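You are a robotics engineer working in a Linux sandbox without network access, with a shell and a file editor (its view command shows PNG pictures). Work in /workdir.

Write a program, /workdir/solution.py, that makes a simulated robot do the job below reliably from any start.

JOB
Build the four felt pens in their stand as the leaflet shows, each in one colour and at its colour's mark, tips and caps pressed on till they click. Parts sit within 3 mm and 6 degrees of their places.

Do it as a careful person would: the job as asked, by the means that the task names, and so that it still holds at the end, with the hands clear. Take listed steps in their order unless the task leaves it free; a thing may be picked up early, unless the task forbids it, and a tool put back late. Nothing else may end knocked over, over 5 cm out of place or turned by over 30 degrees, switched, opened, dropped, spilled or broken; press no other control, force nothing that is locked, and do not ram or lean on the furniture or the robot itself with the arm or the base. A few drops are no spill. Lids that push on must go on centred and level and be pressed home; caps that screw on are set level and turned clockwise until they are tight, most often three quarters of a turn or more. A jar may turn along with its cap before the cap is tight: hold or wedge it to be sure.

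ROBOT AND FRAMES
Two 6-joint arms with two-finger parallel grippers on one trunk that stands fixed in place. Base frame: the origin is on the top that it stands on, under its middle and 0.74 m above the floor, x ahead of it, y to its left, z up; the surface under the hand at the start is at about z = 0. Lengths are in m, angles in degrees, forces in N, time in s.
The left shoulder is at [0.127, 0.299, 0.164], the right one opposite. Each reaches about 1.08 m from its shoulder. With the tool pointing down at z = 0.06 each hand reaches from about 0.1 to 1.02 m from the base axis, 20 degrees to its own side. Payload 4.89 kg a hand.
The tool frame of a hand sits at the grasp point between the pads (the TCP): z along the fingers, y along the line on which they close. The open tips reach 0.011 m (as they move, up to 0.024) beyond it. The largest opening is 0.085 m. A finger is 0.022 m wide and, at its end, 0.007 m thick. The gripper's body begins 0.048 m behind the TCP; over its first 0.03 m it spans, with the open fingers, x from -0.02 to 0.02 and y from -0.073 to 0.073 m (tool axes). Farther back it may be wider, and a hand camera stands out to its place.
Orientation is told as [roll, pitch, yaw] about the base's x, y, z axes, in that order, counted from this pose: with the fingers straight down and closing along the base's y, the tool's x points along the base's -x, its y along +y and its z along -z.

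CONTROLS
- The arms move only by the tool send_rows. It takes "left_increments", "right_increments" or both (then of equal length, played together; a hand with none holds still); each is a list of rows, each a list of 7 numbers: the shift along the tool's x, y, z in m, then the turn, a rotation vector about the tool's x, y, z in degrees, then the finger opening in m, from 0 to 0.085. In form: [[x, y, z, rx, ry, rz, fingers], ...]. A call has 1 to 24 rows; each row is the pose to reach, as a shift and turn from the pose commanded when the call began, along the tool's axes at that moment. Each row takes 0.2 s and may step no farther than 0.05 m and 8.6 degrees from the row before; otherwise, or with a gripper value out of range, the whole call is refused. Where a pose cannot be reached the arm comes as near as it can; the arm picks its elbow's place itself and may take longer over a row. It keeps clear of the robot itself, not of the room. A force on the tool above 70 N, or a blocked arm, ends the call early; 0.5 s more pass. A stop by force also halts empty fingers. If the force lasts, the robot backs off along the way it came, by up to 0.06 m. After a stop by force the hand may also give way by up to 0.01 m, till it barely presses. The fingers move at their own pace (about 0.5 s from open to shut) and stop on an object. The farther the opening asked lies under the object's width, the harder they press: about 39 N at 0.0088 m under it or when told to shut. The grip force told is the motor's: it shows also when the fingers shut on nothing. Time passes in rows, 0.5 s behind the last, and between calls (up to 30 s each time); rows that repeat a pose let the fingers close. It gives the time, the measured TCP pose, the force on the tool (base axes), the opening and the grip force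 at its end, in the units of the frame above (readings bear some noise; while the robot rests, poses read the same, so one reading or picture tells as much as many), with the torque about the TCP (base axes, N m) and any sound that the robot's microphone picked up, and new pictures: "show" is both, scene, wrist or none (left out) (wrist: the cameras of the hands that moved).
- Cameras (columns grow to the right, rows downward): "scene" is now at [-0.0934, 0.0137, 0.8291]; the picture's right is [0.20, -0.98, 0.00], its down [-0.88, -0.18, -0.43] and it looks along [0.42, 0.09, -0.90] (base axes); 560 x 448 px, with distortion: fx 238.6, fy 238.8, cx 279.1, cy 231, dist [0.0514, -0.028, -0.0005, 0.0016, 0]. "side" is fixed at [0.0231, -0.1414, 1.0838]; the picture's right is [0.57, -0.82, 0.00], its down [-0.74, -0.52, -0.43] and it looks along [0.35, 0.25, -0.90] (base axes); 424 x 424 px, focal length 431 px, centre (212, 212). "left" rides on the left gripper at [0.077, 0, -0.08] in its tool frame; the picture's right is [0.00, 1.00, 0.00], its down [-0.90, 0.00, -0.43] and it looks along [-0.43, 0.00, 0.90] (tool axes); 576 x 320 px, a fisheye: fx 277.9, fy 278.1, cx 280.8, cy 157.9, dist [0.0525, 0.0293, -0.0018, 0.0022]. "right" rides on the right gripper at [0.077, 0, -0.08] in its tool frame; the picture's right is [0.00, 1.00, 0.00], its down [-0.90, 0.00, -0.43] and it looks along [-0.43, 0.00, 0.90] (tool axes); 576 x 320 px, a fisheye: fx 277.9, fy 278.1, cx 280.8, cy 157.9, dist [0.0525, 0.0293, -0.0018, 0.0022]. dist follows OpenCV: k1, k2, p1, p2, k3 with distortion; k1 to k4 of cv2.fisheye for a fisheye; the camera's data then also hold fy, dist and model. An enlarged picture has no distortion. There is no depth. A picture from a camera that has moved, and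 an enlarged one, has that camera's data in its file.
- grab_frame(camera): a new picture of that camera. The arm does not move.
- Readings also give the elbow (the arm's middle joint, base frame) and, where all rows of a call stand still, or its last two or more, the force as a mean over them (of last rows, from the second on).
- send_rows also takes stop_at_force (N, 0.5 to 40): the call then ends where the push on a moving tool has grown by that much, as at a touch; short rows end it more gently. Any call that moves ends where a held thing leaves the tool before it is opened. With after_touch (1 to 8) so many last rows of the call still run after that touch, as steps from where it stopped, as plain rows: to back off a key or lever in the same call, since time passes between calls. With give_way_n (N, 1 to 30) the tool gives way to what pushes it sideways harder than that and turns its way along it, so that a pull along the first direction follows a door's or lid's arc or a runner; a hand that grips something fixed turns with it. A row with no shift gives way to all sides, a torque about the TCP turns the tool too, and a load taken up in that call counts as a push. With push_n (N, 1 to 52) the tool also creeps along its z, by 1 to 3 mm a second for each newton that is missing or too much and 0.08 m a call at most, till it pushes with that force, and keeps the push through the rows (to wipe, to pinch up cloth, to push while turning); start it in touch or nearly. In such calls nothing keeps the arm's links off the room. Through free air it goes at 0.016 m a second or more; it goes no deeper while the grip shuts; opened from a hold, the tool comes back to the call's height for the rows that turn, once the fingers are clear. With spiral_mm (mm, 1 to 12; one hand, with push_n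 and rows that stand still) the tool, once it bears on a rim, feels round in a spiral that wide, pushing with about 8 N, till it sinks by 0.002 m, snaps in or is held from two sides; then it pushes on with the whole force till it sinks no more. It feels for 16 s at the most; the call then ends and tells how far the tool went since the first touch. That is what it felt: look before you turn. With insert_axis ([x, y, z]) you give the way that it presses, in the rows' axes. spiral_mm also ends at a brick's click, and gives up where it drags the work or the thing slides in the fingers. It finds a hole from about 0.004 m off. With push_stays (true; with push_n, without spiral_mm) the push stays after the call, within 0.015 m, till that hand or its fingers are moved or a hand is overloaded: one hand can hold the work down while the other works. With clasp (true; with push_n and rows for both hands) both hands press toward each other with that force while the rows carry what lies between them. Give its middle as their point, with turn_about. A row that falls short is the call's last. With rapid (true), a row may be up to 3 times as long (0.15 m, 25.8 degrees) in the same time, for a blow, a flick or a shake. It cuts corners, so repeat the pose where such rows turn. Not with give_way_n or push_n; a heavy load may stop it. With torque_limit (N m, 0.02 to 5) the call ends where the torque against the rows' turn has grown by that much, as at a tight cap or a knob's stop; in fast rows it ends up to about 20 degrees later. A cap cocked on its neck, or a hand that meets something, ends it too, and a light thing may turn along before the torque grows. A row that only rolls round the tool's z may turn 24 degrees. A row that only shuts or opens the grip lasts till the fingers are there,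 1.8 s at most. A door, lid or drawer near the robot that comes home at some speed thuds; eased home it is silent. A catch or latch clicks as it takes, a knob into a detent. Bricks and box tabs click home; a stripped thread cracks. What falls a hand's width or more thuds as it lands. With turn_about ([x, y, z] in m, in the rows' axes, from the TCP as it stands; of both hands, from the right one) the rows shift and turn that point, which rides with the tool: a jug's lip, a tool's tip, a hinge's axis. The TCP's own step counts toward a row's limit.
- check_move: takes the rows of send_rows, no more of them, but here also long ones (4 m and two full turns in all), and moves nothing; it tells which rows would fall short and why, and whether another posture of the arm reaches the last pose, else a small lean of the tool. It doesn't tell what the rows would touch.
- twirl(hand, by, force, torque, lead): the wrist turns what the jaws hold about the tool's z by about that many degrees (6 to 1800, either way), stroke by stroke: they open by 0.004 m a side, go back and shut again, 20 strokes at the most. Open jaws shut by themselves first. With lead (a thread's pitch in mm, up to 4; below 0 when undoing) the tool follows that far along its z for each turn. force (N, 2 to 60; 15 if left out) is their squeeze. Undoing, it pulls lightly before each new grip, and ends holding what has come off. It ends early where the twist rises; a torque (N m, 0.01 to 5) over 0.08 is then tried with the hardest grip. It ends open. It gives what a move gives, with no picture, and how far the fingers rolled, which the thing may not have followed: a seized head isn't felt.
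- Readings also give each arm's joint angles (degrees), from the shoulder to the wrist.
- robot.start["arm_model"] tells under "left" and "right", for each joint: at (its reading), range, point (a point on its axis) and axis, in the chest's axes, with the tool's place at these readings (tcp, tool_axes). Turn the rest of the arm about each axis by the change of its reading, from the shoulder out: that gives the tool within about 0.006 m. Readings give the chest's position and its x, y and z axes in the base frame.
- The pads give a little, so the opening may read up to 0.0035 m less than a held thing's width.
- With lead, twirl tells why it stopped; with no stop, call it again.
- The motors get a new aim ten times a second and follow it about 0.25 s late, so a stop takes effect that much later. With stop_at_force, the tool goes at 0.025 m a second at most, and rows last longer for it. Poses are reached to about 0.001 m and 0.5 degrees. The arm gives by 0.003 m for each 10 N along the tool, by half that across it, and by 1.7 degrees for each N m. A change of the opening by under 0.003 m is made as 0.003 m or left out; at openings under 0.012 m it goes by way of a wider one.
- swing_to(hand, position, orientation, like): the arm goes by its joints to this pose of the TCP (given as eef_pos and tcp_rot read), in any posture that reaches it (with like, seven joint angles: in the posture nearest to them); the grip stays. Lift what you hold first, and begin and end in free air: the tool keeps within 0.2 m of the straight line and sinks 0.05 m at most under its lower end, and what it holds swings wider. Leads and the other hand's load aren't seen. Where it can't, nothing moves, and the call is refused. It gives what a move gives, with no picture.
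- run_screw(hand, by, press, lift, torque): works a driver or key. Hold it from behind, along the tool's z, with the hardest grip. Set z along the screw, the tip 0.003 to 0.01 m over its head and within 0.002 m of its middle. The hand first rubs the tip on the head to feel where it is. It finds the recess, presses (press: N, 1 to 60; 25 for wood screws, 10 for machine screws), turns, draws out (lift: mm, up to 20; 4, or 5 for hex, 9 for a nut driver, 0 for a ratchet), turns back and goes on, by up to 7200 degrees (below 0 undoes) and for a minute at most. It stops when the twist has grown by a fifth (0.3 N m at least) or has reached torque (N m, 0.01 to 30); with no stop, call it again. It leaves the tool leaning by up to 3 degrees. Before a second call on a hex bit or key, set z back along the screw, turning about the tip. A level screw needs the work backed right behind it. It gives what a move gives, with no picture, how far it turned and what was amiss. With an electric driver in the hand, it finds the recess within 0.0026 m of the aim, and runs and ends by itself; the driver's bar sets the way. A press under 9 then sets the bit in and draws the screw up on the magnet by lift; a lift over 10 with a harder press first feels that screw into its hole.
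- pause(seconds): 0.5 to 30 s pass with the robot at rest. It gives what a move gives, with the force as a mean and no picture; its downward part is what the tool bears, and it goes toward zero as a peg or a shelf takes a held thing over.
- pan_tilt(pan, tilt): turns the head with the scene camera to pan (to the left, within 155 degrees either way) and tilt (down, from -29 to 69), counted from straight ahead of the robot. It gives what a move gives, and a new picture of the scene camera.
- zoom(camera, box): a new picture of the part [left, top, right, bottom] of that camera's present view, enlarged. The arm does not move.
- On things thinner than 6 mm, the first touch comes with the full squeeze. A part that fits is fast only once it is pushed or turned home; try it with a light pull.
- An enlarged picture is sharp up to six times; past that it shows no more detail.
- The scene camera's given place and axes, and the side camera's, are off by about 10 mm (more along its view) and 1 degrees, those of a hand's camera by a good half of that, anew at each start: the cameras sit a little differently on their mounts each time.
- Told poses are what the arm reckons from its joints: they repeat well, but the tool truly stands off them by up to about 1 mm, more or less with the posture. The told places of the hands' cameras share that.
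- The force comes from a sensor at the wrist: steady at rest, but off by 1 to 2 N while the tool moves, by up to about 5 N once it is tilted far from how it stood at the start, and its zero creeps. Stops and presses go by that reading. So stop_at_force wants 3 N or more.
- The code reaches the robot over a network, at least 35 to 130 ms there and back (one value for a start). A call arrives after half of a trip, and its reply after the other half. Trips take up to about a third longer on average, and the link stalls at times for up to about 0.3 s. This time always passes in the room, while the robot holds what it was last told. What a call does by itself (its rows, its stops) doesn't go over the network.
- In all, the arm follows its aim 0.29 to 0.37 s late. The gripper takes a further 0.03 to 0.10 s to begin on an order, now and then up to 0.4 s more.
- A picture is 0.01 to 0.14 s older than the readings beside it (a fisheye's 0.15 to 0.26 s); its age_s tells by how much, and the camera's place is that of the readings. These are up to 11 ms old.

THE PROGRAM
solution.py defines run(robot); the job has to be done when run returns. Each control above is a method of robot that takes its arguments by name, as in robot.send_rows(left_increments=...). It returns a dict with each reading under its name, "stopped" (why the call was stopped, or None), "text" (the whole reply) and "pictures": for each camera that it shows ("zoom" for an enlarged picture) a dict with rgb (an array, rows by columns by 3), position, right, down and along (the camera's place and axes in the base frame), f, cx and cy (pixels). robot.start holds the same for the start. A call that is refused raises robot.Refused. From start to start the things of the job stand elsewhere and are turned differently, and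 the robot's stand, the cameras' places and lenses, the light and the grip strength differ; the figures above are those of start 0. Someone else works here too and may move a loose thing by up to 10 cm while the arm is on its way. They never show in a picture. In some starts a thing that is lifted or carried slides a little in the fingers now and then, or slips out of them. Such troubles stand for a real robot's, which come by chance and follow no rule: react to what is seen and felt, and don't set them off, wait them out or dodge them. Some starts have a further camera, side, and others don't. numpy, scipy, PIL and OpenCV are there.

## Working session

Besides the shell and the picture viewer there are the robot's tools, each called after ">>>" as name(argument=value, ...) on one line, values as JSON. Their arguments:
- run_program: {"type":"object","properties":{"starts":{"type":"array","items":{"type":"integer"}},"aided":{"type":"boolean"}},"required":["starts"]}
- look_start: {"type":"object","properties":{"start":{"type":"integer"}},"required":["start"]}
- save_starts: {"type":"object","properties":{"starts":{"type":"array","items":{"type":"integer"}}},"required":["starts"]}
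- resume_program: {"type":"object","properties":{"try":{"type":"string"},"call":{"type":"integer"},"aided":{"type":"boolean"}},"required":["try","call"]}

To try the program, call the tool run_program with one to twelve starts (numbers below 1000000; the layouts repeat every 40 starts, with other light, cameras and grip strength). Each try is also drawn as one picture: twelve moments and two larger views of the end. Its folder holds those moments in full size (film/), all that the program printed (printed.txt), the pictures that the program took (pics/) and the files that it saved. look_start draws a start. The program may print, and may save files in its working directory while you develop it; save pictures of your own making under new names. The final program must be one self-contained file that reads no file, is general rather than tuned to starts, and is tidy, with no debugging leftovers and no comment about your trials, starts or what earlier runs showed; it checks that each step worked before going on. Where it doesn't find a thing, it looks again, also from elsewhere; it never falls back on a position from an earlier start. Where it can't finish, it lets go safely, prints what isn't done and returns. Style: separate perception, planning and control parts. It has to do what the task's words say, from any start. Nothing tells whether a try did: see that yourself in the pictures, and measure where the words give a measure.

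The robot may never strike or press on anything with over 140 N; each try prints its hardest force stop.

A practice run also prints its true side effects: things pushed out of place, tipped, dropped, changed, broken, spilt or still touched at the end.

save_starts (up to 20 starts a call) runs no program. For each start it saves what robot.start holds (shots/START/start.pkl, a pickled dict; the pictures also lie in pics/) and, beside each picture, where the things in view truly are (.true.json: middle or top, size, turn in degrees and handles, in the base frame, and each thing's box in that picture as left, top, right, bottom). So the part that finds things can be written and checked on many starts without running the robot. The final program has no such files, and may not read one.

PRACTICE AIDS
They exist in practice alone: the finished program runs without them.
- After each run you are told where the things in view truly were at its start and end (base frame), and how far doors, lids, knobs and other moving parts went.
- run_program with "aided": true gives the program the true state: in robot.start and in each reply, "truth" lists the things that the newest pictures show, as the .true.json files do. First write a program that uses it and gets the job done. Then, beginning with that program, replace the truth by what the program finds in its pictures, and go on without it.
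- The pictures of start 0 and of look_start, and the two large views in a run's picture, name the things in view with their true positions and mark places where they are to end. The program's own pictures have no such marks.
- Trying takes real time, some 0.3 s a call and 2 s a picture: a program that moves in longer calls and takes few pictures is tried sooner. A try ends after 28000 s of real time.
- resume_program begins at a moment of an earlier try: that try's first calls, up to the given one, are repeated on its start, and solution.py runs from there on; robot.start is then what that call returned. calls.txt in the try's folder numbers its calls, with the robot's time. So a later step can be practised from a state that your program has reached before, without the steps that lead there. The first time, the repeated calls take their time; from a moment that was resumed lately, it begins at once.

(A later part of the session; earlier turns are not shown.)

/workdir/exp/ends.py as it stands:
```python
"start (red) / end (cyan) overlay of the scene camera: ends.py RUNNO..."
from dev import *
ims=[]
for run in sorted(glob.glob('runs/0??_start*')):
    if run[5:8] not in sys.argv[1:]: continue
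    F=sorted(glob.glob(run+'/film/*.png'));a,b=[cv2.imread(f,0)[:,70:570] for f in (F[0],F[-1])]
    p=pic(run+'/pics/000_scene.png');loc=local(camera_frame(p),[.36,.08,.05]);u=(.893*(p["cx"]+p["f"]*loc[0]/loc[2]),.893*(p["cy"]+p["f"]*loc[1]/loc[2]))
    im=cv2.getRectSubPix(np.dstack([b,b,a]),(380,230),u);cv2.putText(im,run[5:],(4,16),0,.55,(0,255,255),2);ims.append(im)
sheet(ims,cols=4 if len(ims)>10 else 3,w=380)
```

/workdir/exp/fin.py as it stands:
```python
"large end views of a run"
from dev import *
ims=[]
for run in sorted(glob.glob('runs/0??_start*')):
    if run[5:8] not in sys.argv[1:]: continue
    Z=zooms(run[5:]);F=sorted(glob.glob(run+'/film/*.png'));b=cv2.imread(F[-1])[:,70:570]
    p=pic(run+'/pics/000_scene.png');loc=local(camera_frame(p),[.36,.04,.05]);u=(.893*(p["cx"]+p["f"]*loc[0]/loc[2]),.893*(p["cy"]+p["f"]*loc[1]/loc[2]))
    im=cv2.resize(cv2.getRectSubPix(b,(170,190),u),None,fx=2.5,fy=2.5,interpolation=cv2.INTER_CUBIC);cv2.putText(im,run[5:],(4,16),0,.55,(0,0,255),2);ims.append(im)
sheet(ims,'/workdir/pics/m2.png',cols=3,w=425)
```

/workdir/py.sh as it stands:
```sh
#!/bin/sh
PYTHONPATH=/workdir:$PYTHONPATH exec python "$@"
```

View /workdir/pics/m.png

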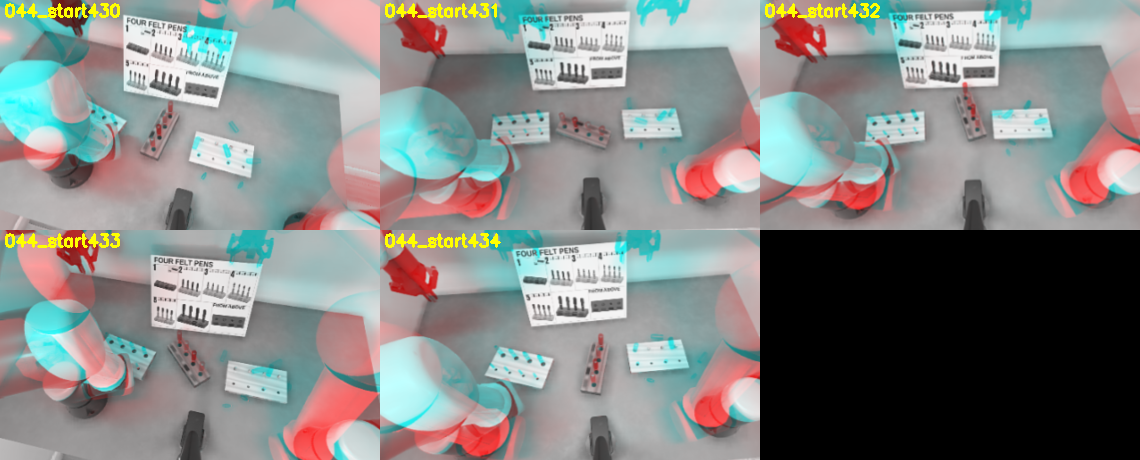

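View /workdir/pics/m2.png

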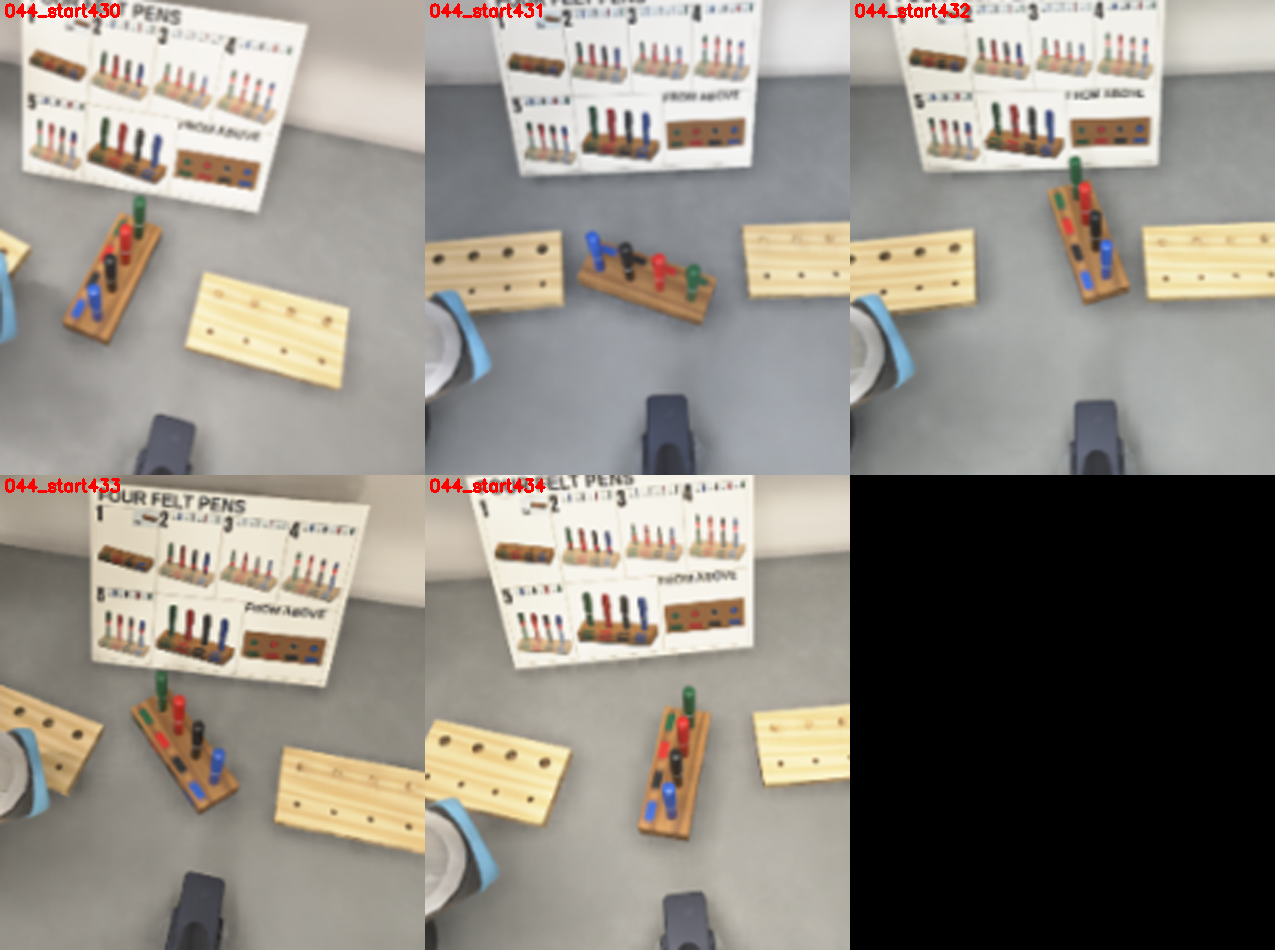

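>>> run_program(starts=[440,442,448,452,461,466], aided=false)

```text
start 440: the program ran to its end; ended at 1575 s after 954 calls; force stops 0; side effects: none; picture: runs/045_start440/film.png
truly, at the start (base frame, m): pen stand middle [0.282, 0.122, 0.015], turned -77.0 degrees; felt pen barrel middle [0.343, 0.342, 0.048], turned -88.0 degrees; ink core middle [0.277, 0.395, 0.039], turned -88.0 degrees; felt pen barrel middle [0.338, 0.454, 0.048], turned -88.0 degrees; ink core middle [0.282, 0.283, 0.039], turned -88.0 degrees; felt pen barrel middle [0.346, 0.286, 0.048], turned -88.0 degrees; ink core middle [0.274, 0.451, 0.039], turned -88.0 degrees; felt pen barrel middle [0.341, 0.398, 0.048], turned -88.0 degrees; ink core middle [0.279, 0.339, 0.039], turned -88.0 degrees; felt pen tip middle [0.226, -0.283, 0.007], turned -79.0 degrees; felt pen cap middle [0.376, -0.11, 0.025], turned 20.0 degrees; felt pen tip middle [0.197, -0.196, 0.007], turned 169.0 degrees; felt pen cap middle [0.338, -0.048, 0.025], turned -97.0 degrees; felt pen tip middle [0.201, -0.162, 0.007], turned 19.0 degrees; felt pen cap middle [0.315, -0.219, 0.025], turned -108.0 degrees; felt pen tip middle [0.182, -0.064, 0.007], turned 115.0 degrees
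truly, at the end (base frame, m): pen stand middle [0.282, 0.122, 0.015], turned -77.0 degrees; felt pen barrel middle [0.273, 0.201, 0.048], turned -59.0 degrees; ink core middle [0.273, 0.201, 0.047], turned -165.0 degrees; felt pen barrel middle [0.284, 0.15, 0.048], turned -30.0 degrees; ink core middle [0.284, 0.15, 0.047], turned -23.0 degrees; felt pen barrel middle [0.296, 0.099, 0.048], turned -62.0 degrees; ink core middle [0.296, 0.099, 0.047], turned 130.0 degrees; felt pen barrel middle [0.307, 0.048, 0.048], turned -43.0 degrees; ink core middle [0.308, 0.048, 0.047], turned -94.0 degrees; felt pen tip middle [0.273, 0.201, 0.104], turned 59.0 degrees; felt pen cap middle [0.273, 0.199, 0.105], turned -77.0 degrees; felt pen tip middle [0.284, 0.15, 0.103], turned -148.0 degrees; felt pen cap middle [0.284, 0.148, 0.105], turned -77.0 degrees; felt pen tip middle [0.296, 0.099, 0.103], turned -153.0 degrees; felt pen cap middle [0.296, 0.098, 0.105], turned -77.0 degrees; felt pen tip middle [0.307, 0.048, 0.103], turned -135.0 degrees
The red tip did not go in.
All four pens are built.

start 442: the program ran to its end; ended at 1483 s after 938 calls; force stops 0; side effects: none; picture: runs/045_start442/film.png
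truly, at the start (base frame, m): pen stand middle [0.337, 0.179, 0.015], turned 9.0 degrees; felt pen barrel middle [0.339, 0.359, 0.048], turned -93.0 degrees; ink core middle [0.278, 0.419, 0.039], turned -93.0 degrees; felt pen barrel middle [0.345, 0.471, 0.048], turned -93.0 degrees; ink core middle [0.272, 0.307, 0.039], turned -93.0 degrees; felt pen barrel middle [0.336, 0.303, 0.048], turned -93.0 degrees; ink core middle [0.281, 0.475, 0.039], turned -93.0 degrees; felt pen barrel middle [0.342, 0.415, 0.048], turned -93.0 degrees; ink core middle [0.275, 0.363, 0.039], turned -93.0 degrees; felt pen tip middle [0.208, -0.247, 0.007], turned -59.0 degrees; felt pen cap middle [0.332, -0.133, 0.025], turned 15.0 degrees; felt pen tip middle [0.205, -0.164, 0.007], turned 157.0 degrees; felt pen cap middle [0.328, -0.069, 0.025], turned -31.0 degrees; felt pen tip middle [0.215, -0.106, 0.007], turned -25.0 degrees; felt pen cap middle [0.348, -0.183, 0.041], turned 0.0 degrees; felt pen tip middle [0.201, -0.066, 0.007], turned 74.0 degrees
truly, at the end (base frame, m): pen stand middle [0.337, 0.179, 0.015], turned 9.0 degrees; felt pen barrel middle [0.259, 0.175, 0.048], turned -18.0 degrees; ink core middle [0.259, 0.175, 0.047], turned 162.0 degrees; felt pen barrel middle [0.31, 0.183, 0.048], turned -17.0 degrees; ink core middle [0.311, 0.183, 0.047], turned -88.0 degrees; felt pen barrel middle [0.362, 0.191, 0.048], turned -18.0 degrees; ink core middle [0.362, 0.191, 0.047], turned 124.0 degrees; felt pen barrel middle [0.413, 0.2, 0.048], turned -17.0 degrees; ink core middle [0.412, 0.199, 0.047], turned 146.0 degrees; felt pen tip middle [0.259, 0.175, 0.103], turned -121.0 degrees; felt pen cap middle [0.261, 0.175, 0.105], turned 9.0 degrees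; felt pen tip middle [0.31, 0.183, 0.103], turned -76.0 degrees; felt pen cap middle [0.312, 0.183, 0.105], turned 10.0 degrees; felt pen tip middle [0.362, 0.191, 0.103], turned -88.0 degrees; felt pen cap middle [0.363, 0.191, 0.105], turned 9.0 degrees; felt pen tip middle [0.413, 0.199, 0.103], turned -90.0 degrees
All four pens are built.

start 448: the program ran to its end; ended at 1461 s after 913 calls; force stops 0; side effects: none; picture: runs/045_start448/film.png
truly, at the start (base frame, m): pen stand middle [0.285, 0.017, 0.015], turned 128.0 degrees; felt pen barrel middle [0.341, 0.253, 0.048], turned -95.0 degrees; ink core middle [0.282, 0.314, 0.039], turned -95.0 degrees; felt pen barrel middle [0.351, 0.364, 0.048], turned -95.0 degrees; ink core middle [0.272, 0.203, 0.039], turned -95.0 degrees; felt pen barrel middle [0.336, 0.197, 0.048], turned -95.0 degrees; ink core middle [0.287, 0.37, 0.039], turned -95.0 degrees; felt pen barrel middle [0.346, 0.309, 0.048], turned -95.0 degrees; ink core middle [0.277, 0.259, 0.039], turned -95.0 degrees; felt pen tip middle [0.283, -0.339, 0.027], turned -90.0 degrees; felt pen cap middle [0.367, -0.215, 0.025], turned -155.0 degrees; felt pen tip middle [0.233, -0.28, 0.007], turned -130.0 degrees; felt pen cap middle [0.321, -0.174, 0.025], turned -177.0 degrees; felt pen tip middle [0.283, -0.227, 0.027], turned -90.0 degrees; felt pen cap middle [0.313, -0.301, 0.025], turned -159.0 degrees; felt pen tip middle [0.196, -0.181, 0.007], turned -148.0 degrees
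truly, at the end (base frame, m): pen stand middle [0.285, 0.017, 0.015], turned 128.0 degrees; felt pen barrel middle [0.326, -0.05, 0.048], turned -47.0 degrees; ink core middle [0.327, -0.05, 0.047], turned -61.0 degrees; felt pen barrel middle [0.295, -0.009, 0.048], turned -47.0 degrees; ink core middle [0.295, -0.008, 0.047], turned -53.0 degrees; felt pen barrel middle [0.263, 0.032, 0.048], turned -47.0 degrees; ink core middle [0.264, 0.032, 0.047], turned -108.0 degrees; felt pen barrel middle [0.231, 0.073, 0.048], turned -48.0 degrees; ink core middle [0.231, 0.074, 0.047], turned -67.0 degrees; felt pen tip middle [0.326, -0.05, 0.103], turned -165.0 degrees; felt pen cap middle [0.326, -0.048, 0.105], turned 128.0 degrees; felt pen tip middle [0.295, -0.009, 0.103], turned -119.0 degrees; felt pen cap middle [0.294, -0.008, 0.105], turned 128.0 degrees; felt pen tip middle [0.263, 0.032, 0.104], turned -30.0 degrees; felt pen cap middle [0.262, 0.034, 0.105], turned 128.0 degrees; felt pen tip middle [0.231, 0.073, 0.103], turned 60.0 degrees
All four pens are built.

start 452: the program ran to its end; ended at 1599 s after 978 calls; force stops 0; side effects: none; picture: runs/045_start452/film.png
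truly, at the start (base frame, m): pen stand middle [0.242, 0.091, 0.015], turned -154.0 degrees; felt pen barrel middle [0.28, 0.293, 0.048], turned -98.0 degrees; ink core middle [0.224, 0.357, 0.039], turned -98.0 degrees; felt pen barrel middle [0.295, 0.404, 0.048], turned -98.0 degrees; ink core middle [0.21, 0.246, 0.039], turned -98.0 degrees; felt pen barrel middle [0.273, 0.238, 0.048], turned -98.0 degrees; ink core middle [0.232, 0.412, 0.039], turned -98.0 degrees; felt pen barrel middle [0.288, 0.349, 0.048], turned -98.0 degrees; ink core middle [0.217, 0.301, 0.039], turned -98.0 degrees; felt pen tip middle [0.255, -0.332, 0.007], turned -162.0 degrees; felt pen cap middle [0.384, -0.15, 0.008], turned 19.0 degrees; felt pen tip middle [0.158, -0.198, 0.007], turned 153.0 degrees; felt pen cap middle [0.273, -0.097, 0.025], turned -152.0 degrees; felt pen cap middle [0.298, -0.233, 0.041], turned 0.0 degrees; felt pen tip middle [0.233, -0.121, 0.027], turned -90.0 degrees; felt pen cap middle [0.298, -0.289, 0.041], turned 0.0 degrees
truly, at the end (base frame, m): pen stand middle [0.242, 0.091, 0.015], turned -154.0 degrees; felt pen barrel middle [0.316, 0.118, 0.048], turned -8.0 degrees; ink core middle [0.316, 0.119, 0.047], turned 63.0 degrees; felt pen barrel middle [0.269, 0.095, 0.048], turned -13.0 degrees; ink core middle [0.268, 0.095, 0.047], turned -73.0 degrees; felt pen barrel middle [0.222, 0.072, 0.048], turned -6.0 degrees; ink core middle [0.223, 0.072, 0.047], turned 68.0 degrees; felt pen barrel middle [0.176, 0.049, 0.048], turned -114.0 degrees; ink core middle [0.176, 0.049, 0.047], turned 112.0 degrees; felt pen tip middle [0.316, 0.118, 0.103], turned -165.0 degrees; felt pen cap middle [0.315, 0.118, 0.105], turned -153.0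 degrees; felt pen tip middle [0.269, 0.095, 0.103], turned -154.0 degrees; felt pen cap middle [0.267, 0.095, 0.105], turned -154.0 degrees; felt pen cap middle [0.221, 0.071, 0.105], turned -154.0 degrees; felt pen cap middle [0.175, 0.049, 0.105], turned -155.0 degrees; barrel block middle [0.252, 0.325, 0.011], turned -98.0 degrees
Looking again, since the fingers met something on their way to the green tip.
All four pens are built.

start 461: the program ran to its end; ended at 1467 s after 973 calls; force stops 0; side effects: none; picture: runs/045_start461/film.png
truly, at the start (base frame, m): pen stand middle [0.26, -0.007, 0.015], turned -17.0 degrees; felt pen barrel middle [0.338, 0.204, 0.048], turned -100.0 degrees; ink core middle [0.285, 0.27, 0.039], turned -100.0 degrees; felt pen barrel middle [0.357, 0.315, 0.048], turned -100.0 degrees; ink core middle [0.266, 0.16, 0.039], turned -100.0 degrees; felt pen barrel middle [0.329, 0.149, 0.048], turned -100.0 degrees; ink core middle [0.294, 0.326, 0.039], turned -100.0 degrees; felt pen barrel middle [0.348, 0.26, 0.048], turned -100.0 degrees; ink core middle [0.275, 0.215, 0.039], turned -100.0 degrees; felt pen tip middle [0.234, -0.329, 0.007], turned 161.0 degrees; felt pen cap middle [0.425, -0.202, 0.008], turned -86.0 degrees; felt pen tip middle [0.283, -0.283, 0.027], turned -90.0 degrees; felt pen cap middle [0.416, -0.158, 0.008], turned -148.0 degrees; felt pen tip middle [0.283, -0.227, 0.027], turned -90.0 degrees; felt pen cap middle [0.414, -0.281, 0.008], turned 39.0 degrees; felt pen tip middle [0.283, -0.171, 0.027], turned -90.0 degrees
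truly, at the end (base frame, m): pen stand middle [0.26, -0.007, 0.015], turned -17.0 degrees; felt pen barrel middle [0.188, 0.023, 0.048], turned -91.0 degrees; ink core middle [0.187, 0.023, 0.047], turned -152.0 degrees; felt pen barrel middle [0.237, 0.008, 0.048], turned -56.0 degrees; ink core middle [0.237, 0.008, 0.047], turned -65.0 degrees; felt pen barrel middle [0.287, -0.007, 0.048], turned -39.0 degrees; ink core middle [0.288, -0.007, 0.047], turned -63.0 degrees; felt pen barrel middle [0.337, -0.022, 0.048], turned -48.0 degrees; ink core middle [0.337, -0.023, 0.047], turned -78.0 degrees; felt pen tip middle [0.187, 0.023, 0.103], turned -52.0 degrees; felt pen cap middle [0.189, 0.023, 0.105], turned -17.0 degrees; felt pen tip middle [0.237, 0.008, 0.103], turned -32.0 degrees; felt pen cap middle [0.239, 0.007, 0.105], turned -18.0 degrees; felt pen tip middle [0.287, -0.007, 0.103], turned -15.0 degrees; felt pen cap middle [0.289, -0.008, 0.105], turned -17.0 degrees; felt pen tip middle [0.337, -0.022, 0.103], turned 0.0 degrees
All four pens are built.

start 466: the program ran to its end; ended at 1452 s after 948 calls; force stops 0; side effects: none; picture: runs/045_start466/film.png
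truly, at the start (base frame, m): pen stand middle [0.337, 0.125, 0.015], turned 4.0 degrees; felt pen barrel middle [0.345, 0.283, 0.048], turned -89.0 degrees; ink core middle [0.28, 0.338, 0.039], turned -89.0 degrees; felt pen barrel middle [0.343, 0.395, 0.048], turned -89.0 degrees; ink core middle [0.281, 0.226, 0.039], turned -89.0 degrees; felt pen barrel middle [0.345, 0.227, 0.048], turned -89.0 degrees; ink core middle [0.279, 0.394, 0.039], turned -89.0 degrees; felt pen barrel middle [0.344, 0.339, 0.048], turned -89.0 degrees; ink core middle [0.281, 0.282, 0.039], turned -89.0 degrees; felt pen tip middle [0.23, -0.33, 0.007], turned -52.0 degrees; felt pen cap middle [0.334, -0.162, 0.025], turned -73.0 degrees; felt pen tip middle [0.225, -0.267, 0.007], turned -21.0 degrees; felt pen cap middle [0.355, -0.102, 0.025], turned 41.0 degrees; felt pen tip middle [0.218, -0.184, 0.007], turned -147.0 degrees; felt pen cap middle [0.402, -0.299, 0.01], turned 143.0 degrees; felt pen tip middle [0.192, -0.137, 0.007], turned 14.0 degrees
truly, at the end (base frame, m): pen stand middle [0.337, 0.125, 0.015], turned 4.0 degrees; felt pen barrel middle [0.259, 0.127, 0.048], turned -14.0 degrees; ink core middle [0.258, 0.128, 0.047], turned -82.0 degrees; felt pen barrel middle [0.311, 0.131, 0.048], turned -30.0 degrees; ink core middle [0.311, 0.132, 0.047], turned -39.0 degrees; felt pen barrel middle [0.363, 0.135, 0.048], turned -15.0 degrees; ink core middle [0.363, 0.135, 0.047], turned 145.0 degrees; felt pen barrel middle [0.415, 0.139, 0.048], turned -15.0 degrees; ink core middle [0.415, 0.139, 0.047], turned -4.0 degrees; felt pen tip middle [0.259, 0.127, 0.103], turned -105.0 degrees; felt pen cap middle [0.26, 0.128, 0.105], turned 4.0 degrees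; felt pen tip middle [0.311, 0.131, 0.104], turned -91.0 degrees; felt pen cap middle [0.312, 0.132, 0.105], turned 5.0 degrees; felt pen tip middle [0.363, 0.136, 0.103], turned 105.0 degrees; felt pen cap middle [0.364, 0.136, 0.105], turned 5.0 degrees; felt pen tip middle [0.415, 0.139, 0.103], turned -92.0 degrees
All four pens are built.
```

```bash
cd /workdir && ./py.sh exp/ends.py 045 && ./py.sh exp/fin.py 045 && cmp solution.py runs/045_start440/solution.py && echo same; cat runs/04[345]_*/printed.txt | sort | uniq -c
```

```text
same
     16 All four pens are built.
      1 Looking again, since the fingers met something on their way to the green tip.
      1 Looking again, since the fingertips did not land on the green tip.
      1 The black barrel did not go in.
      1 The black tip did not go in.
      1 The green barrel did not go in.
      1 The red tip did not go in.
```

View /workdir/pics/m.png

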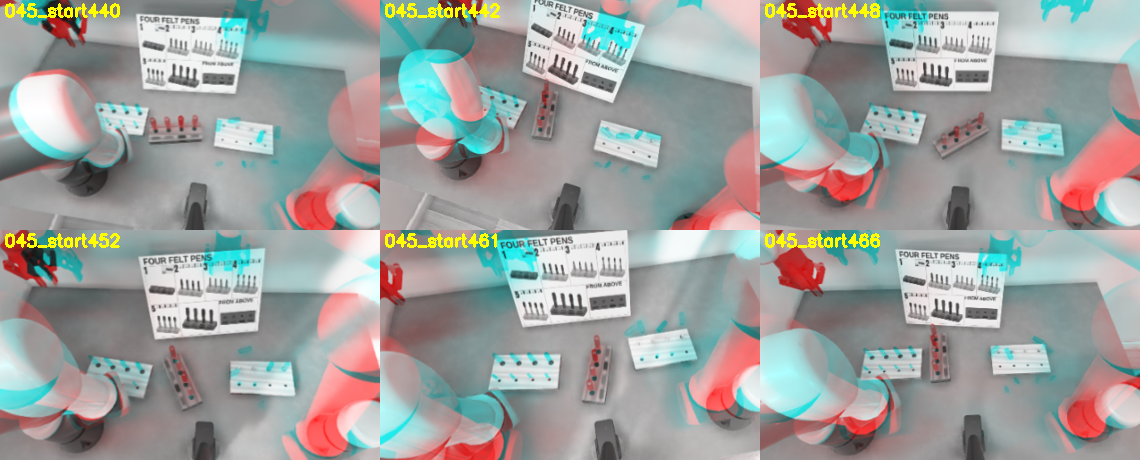

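View /workdir/pics/m2.png

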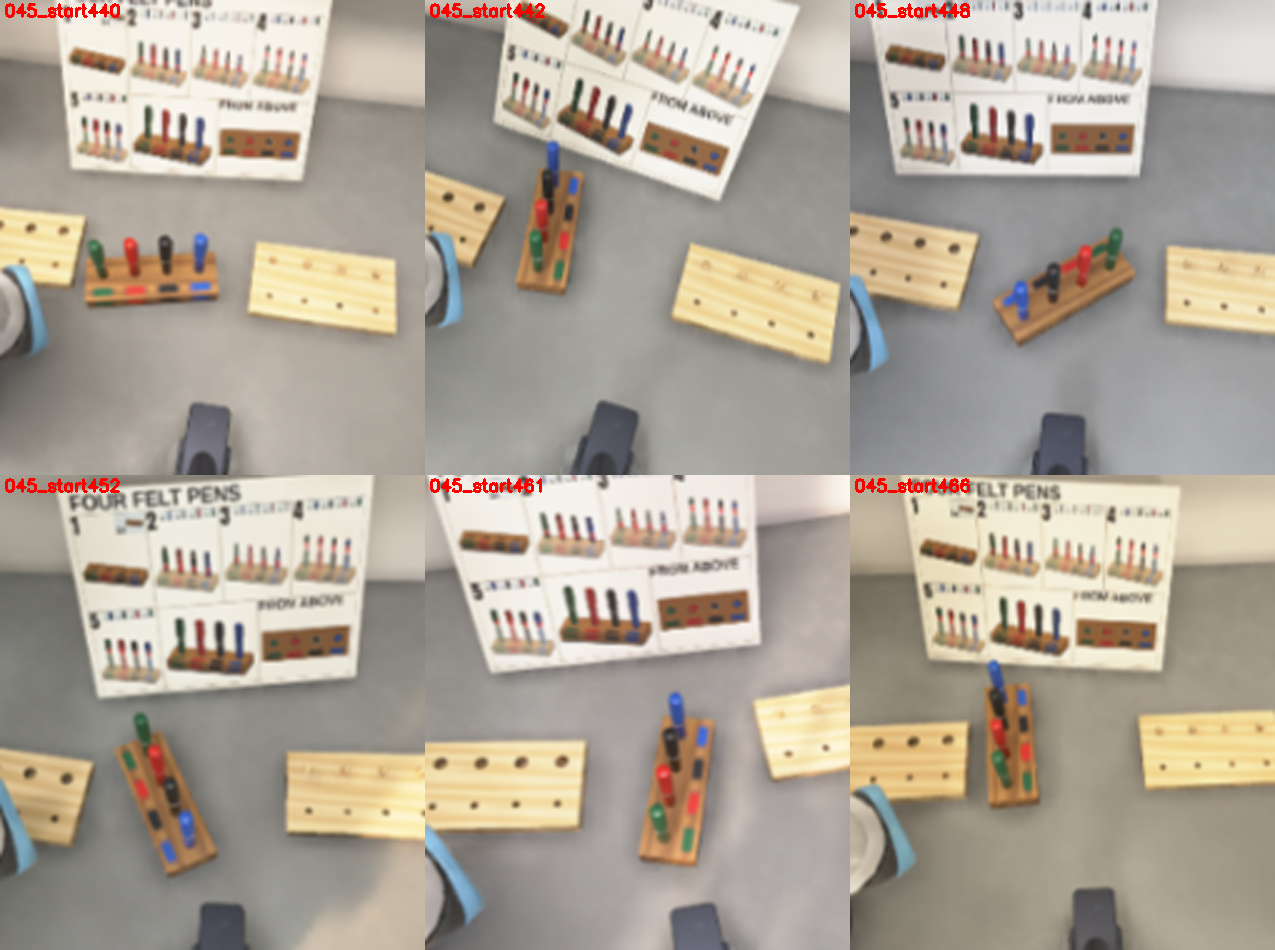

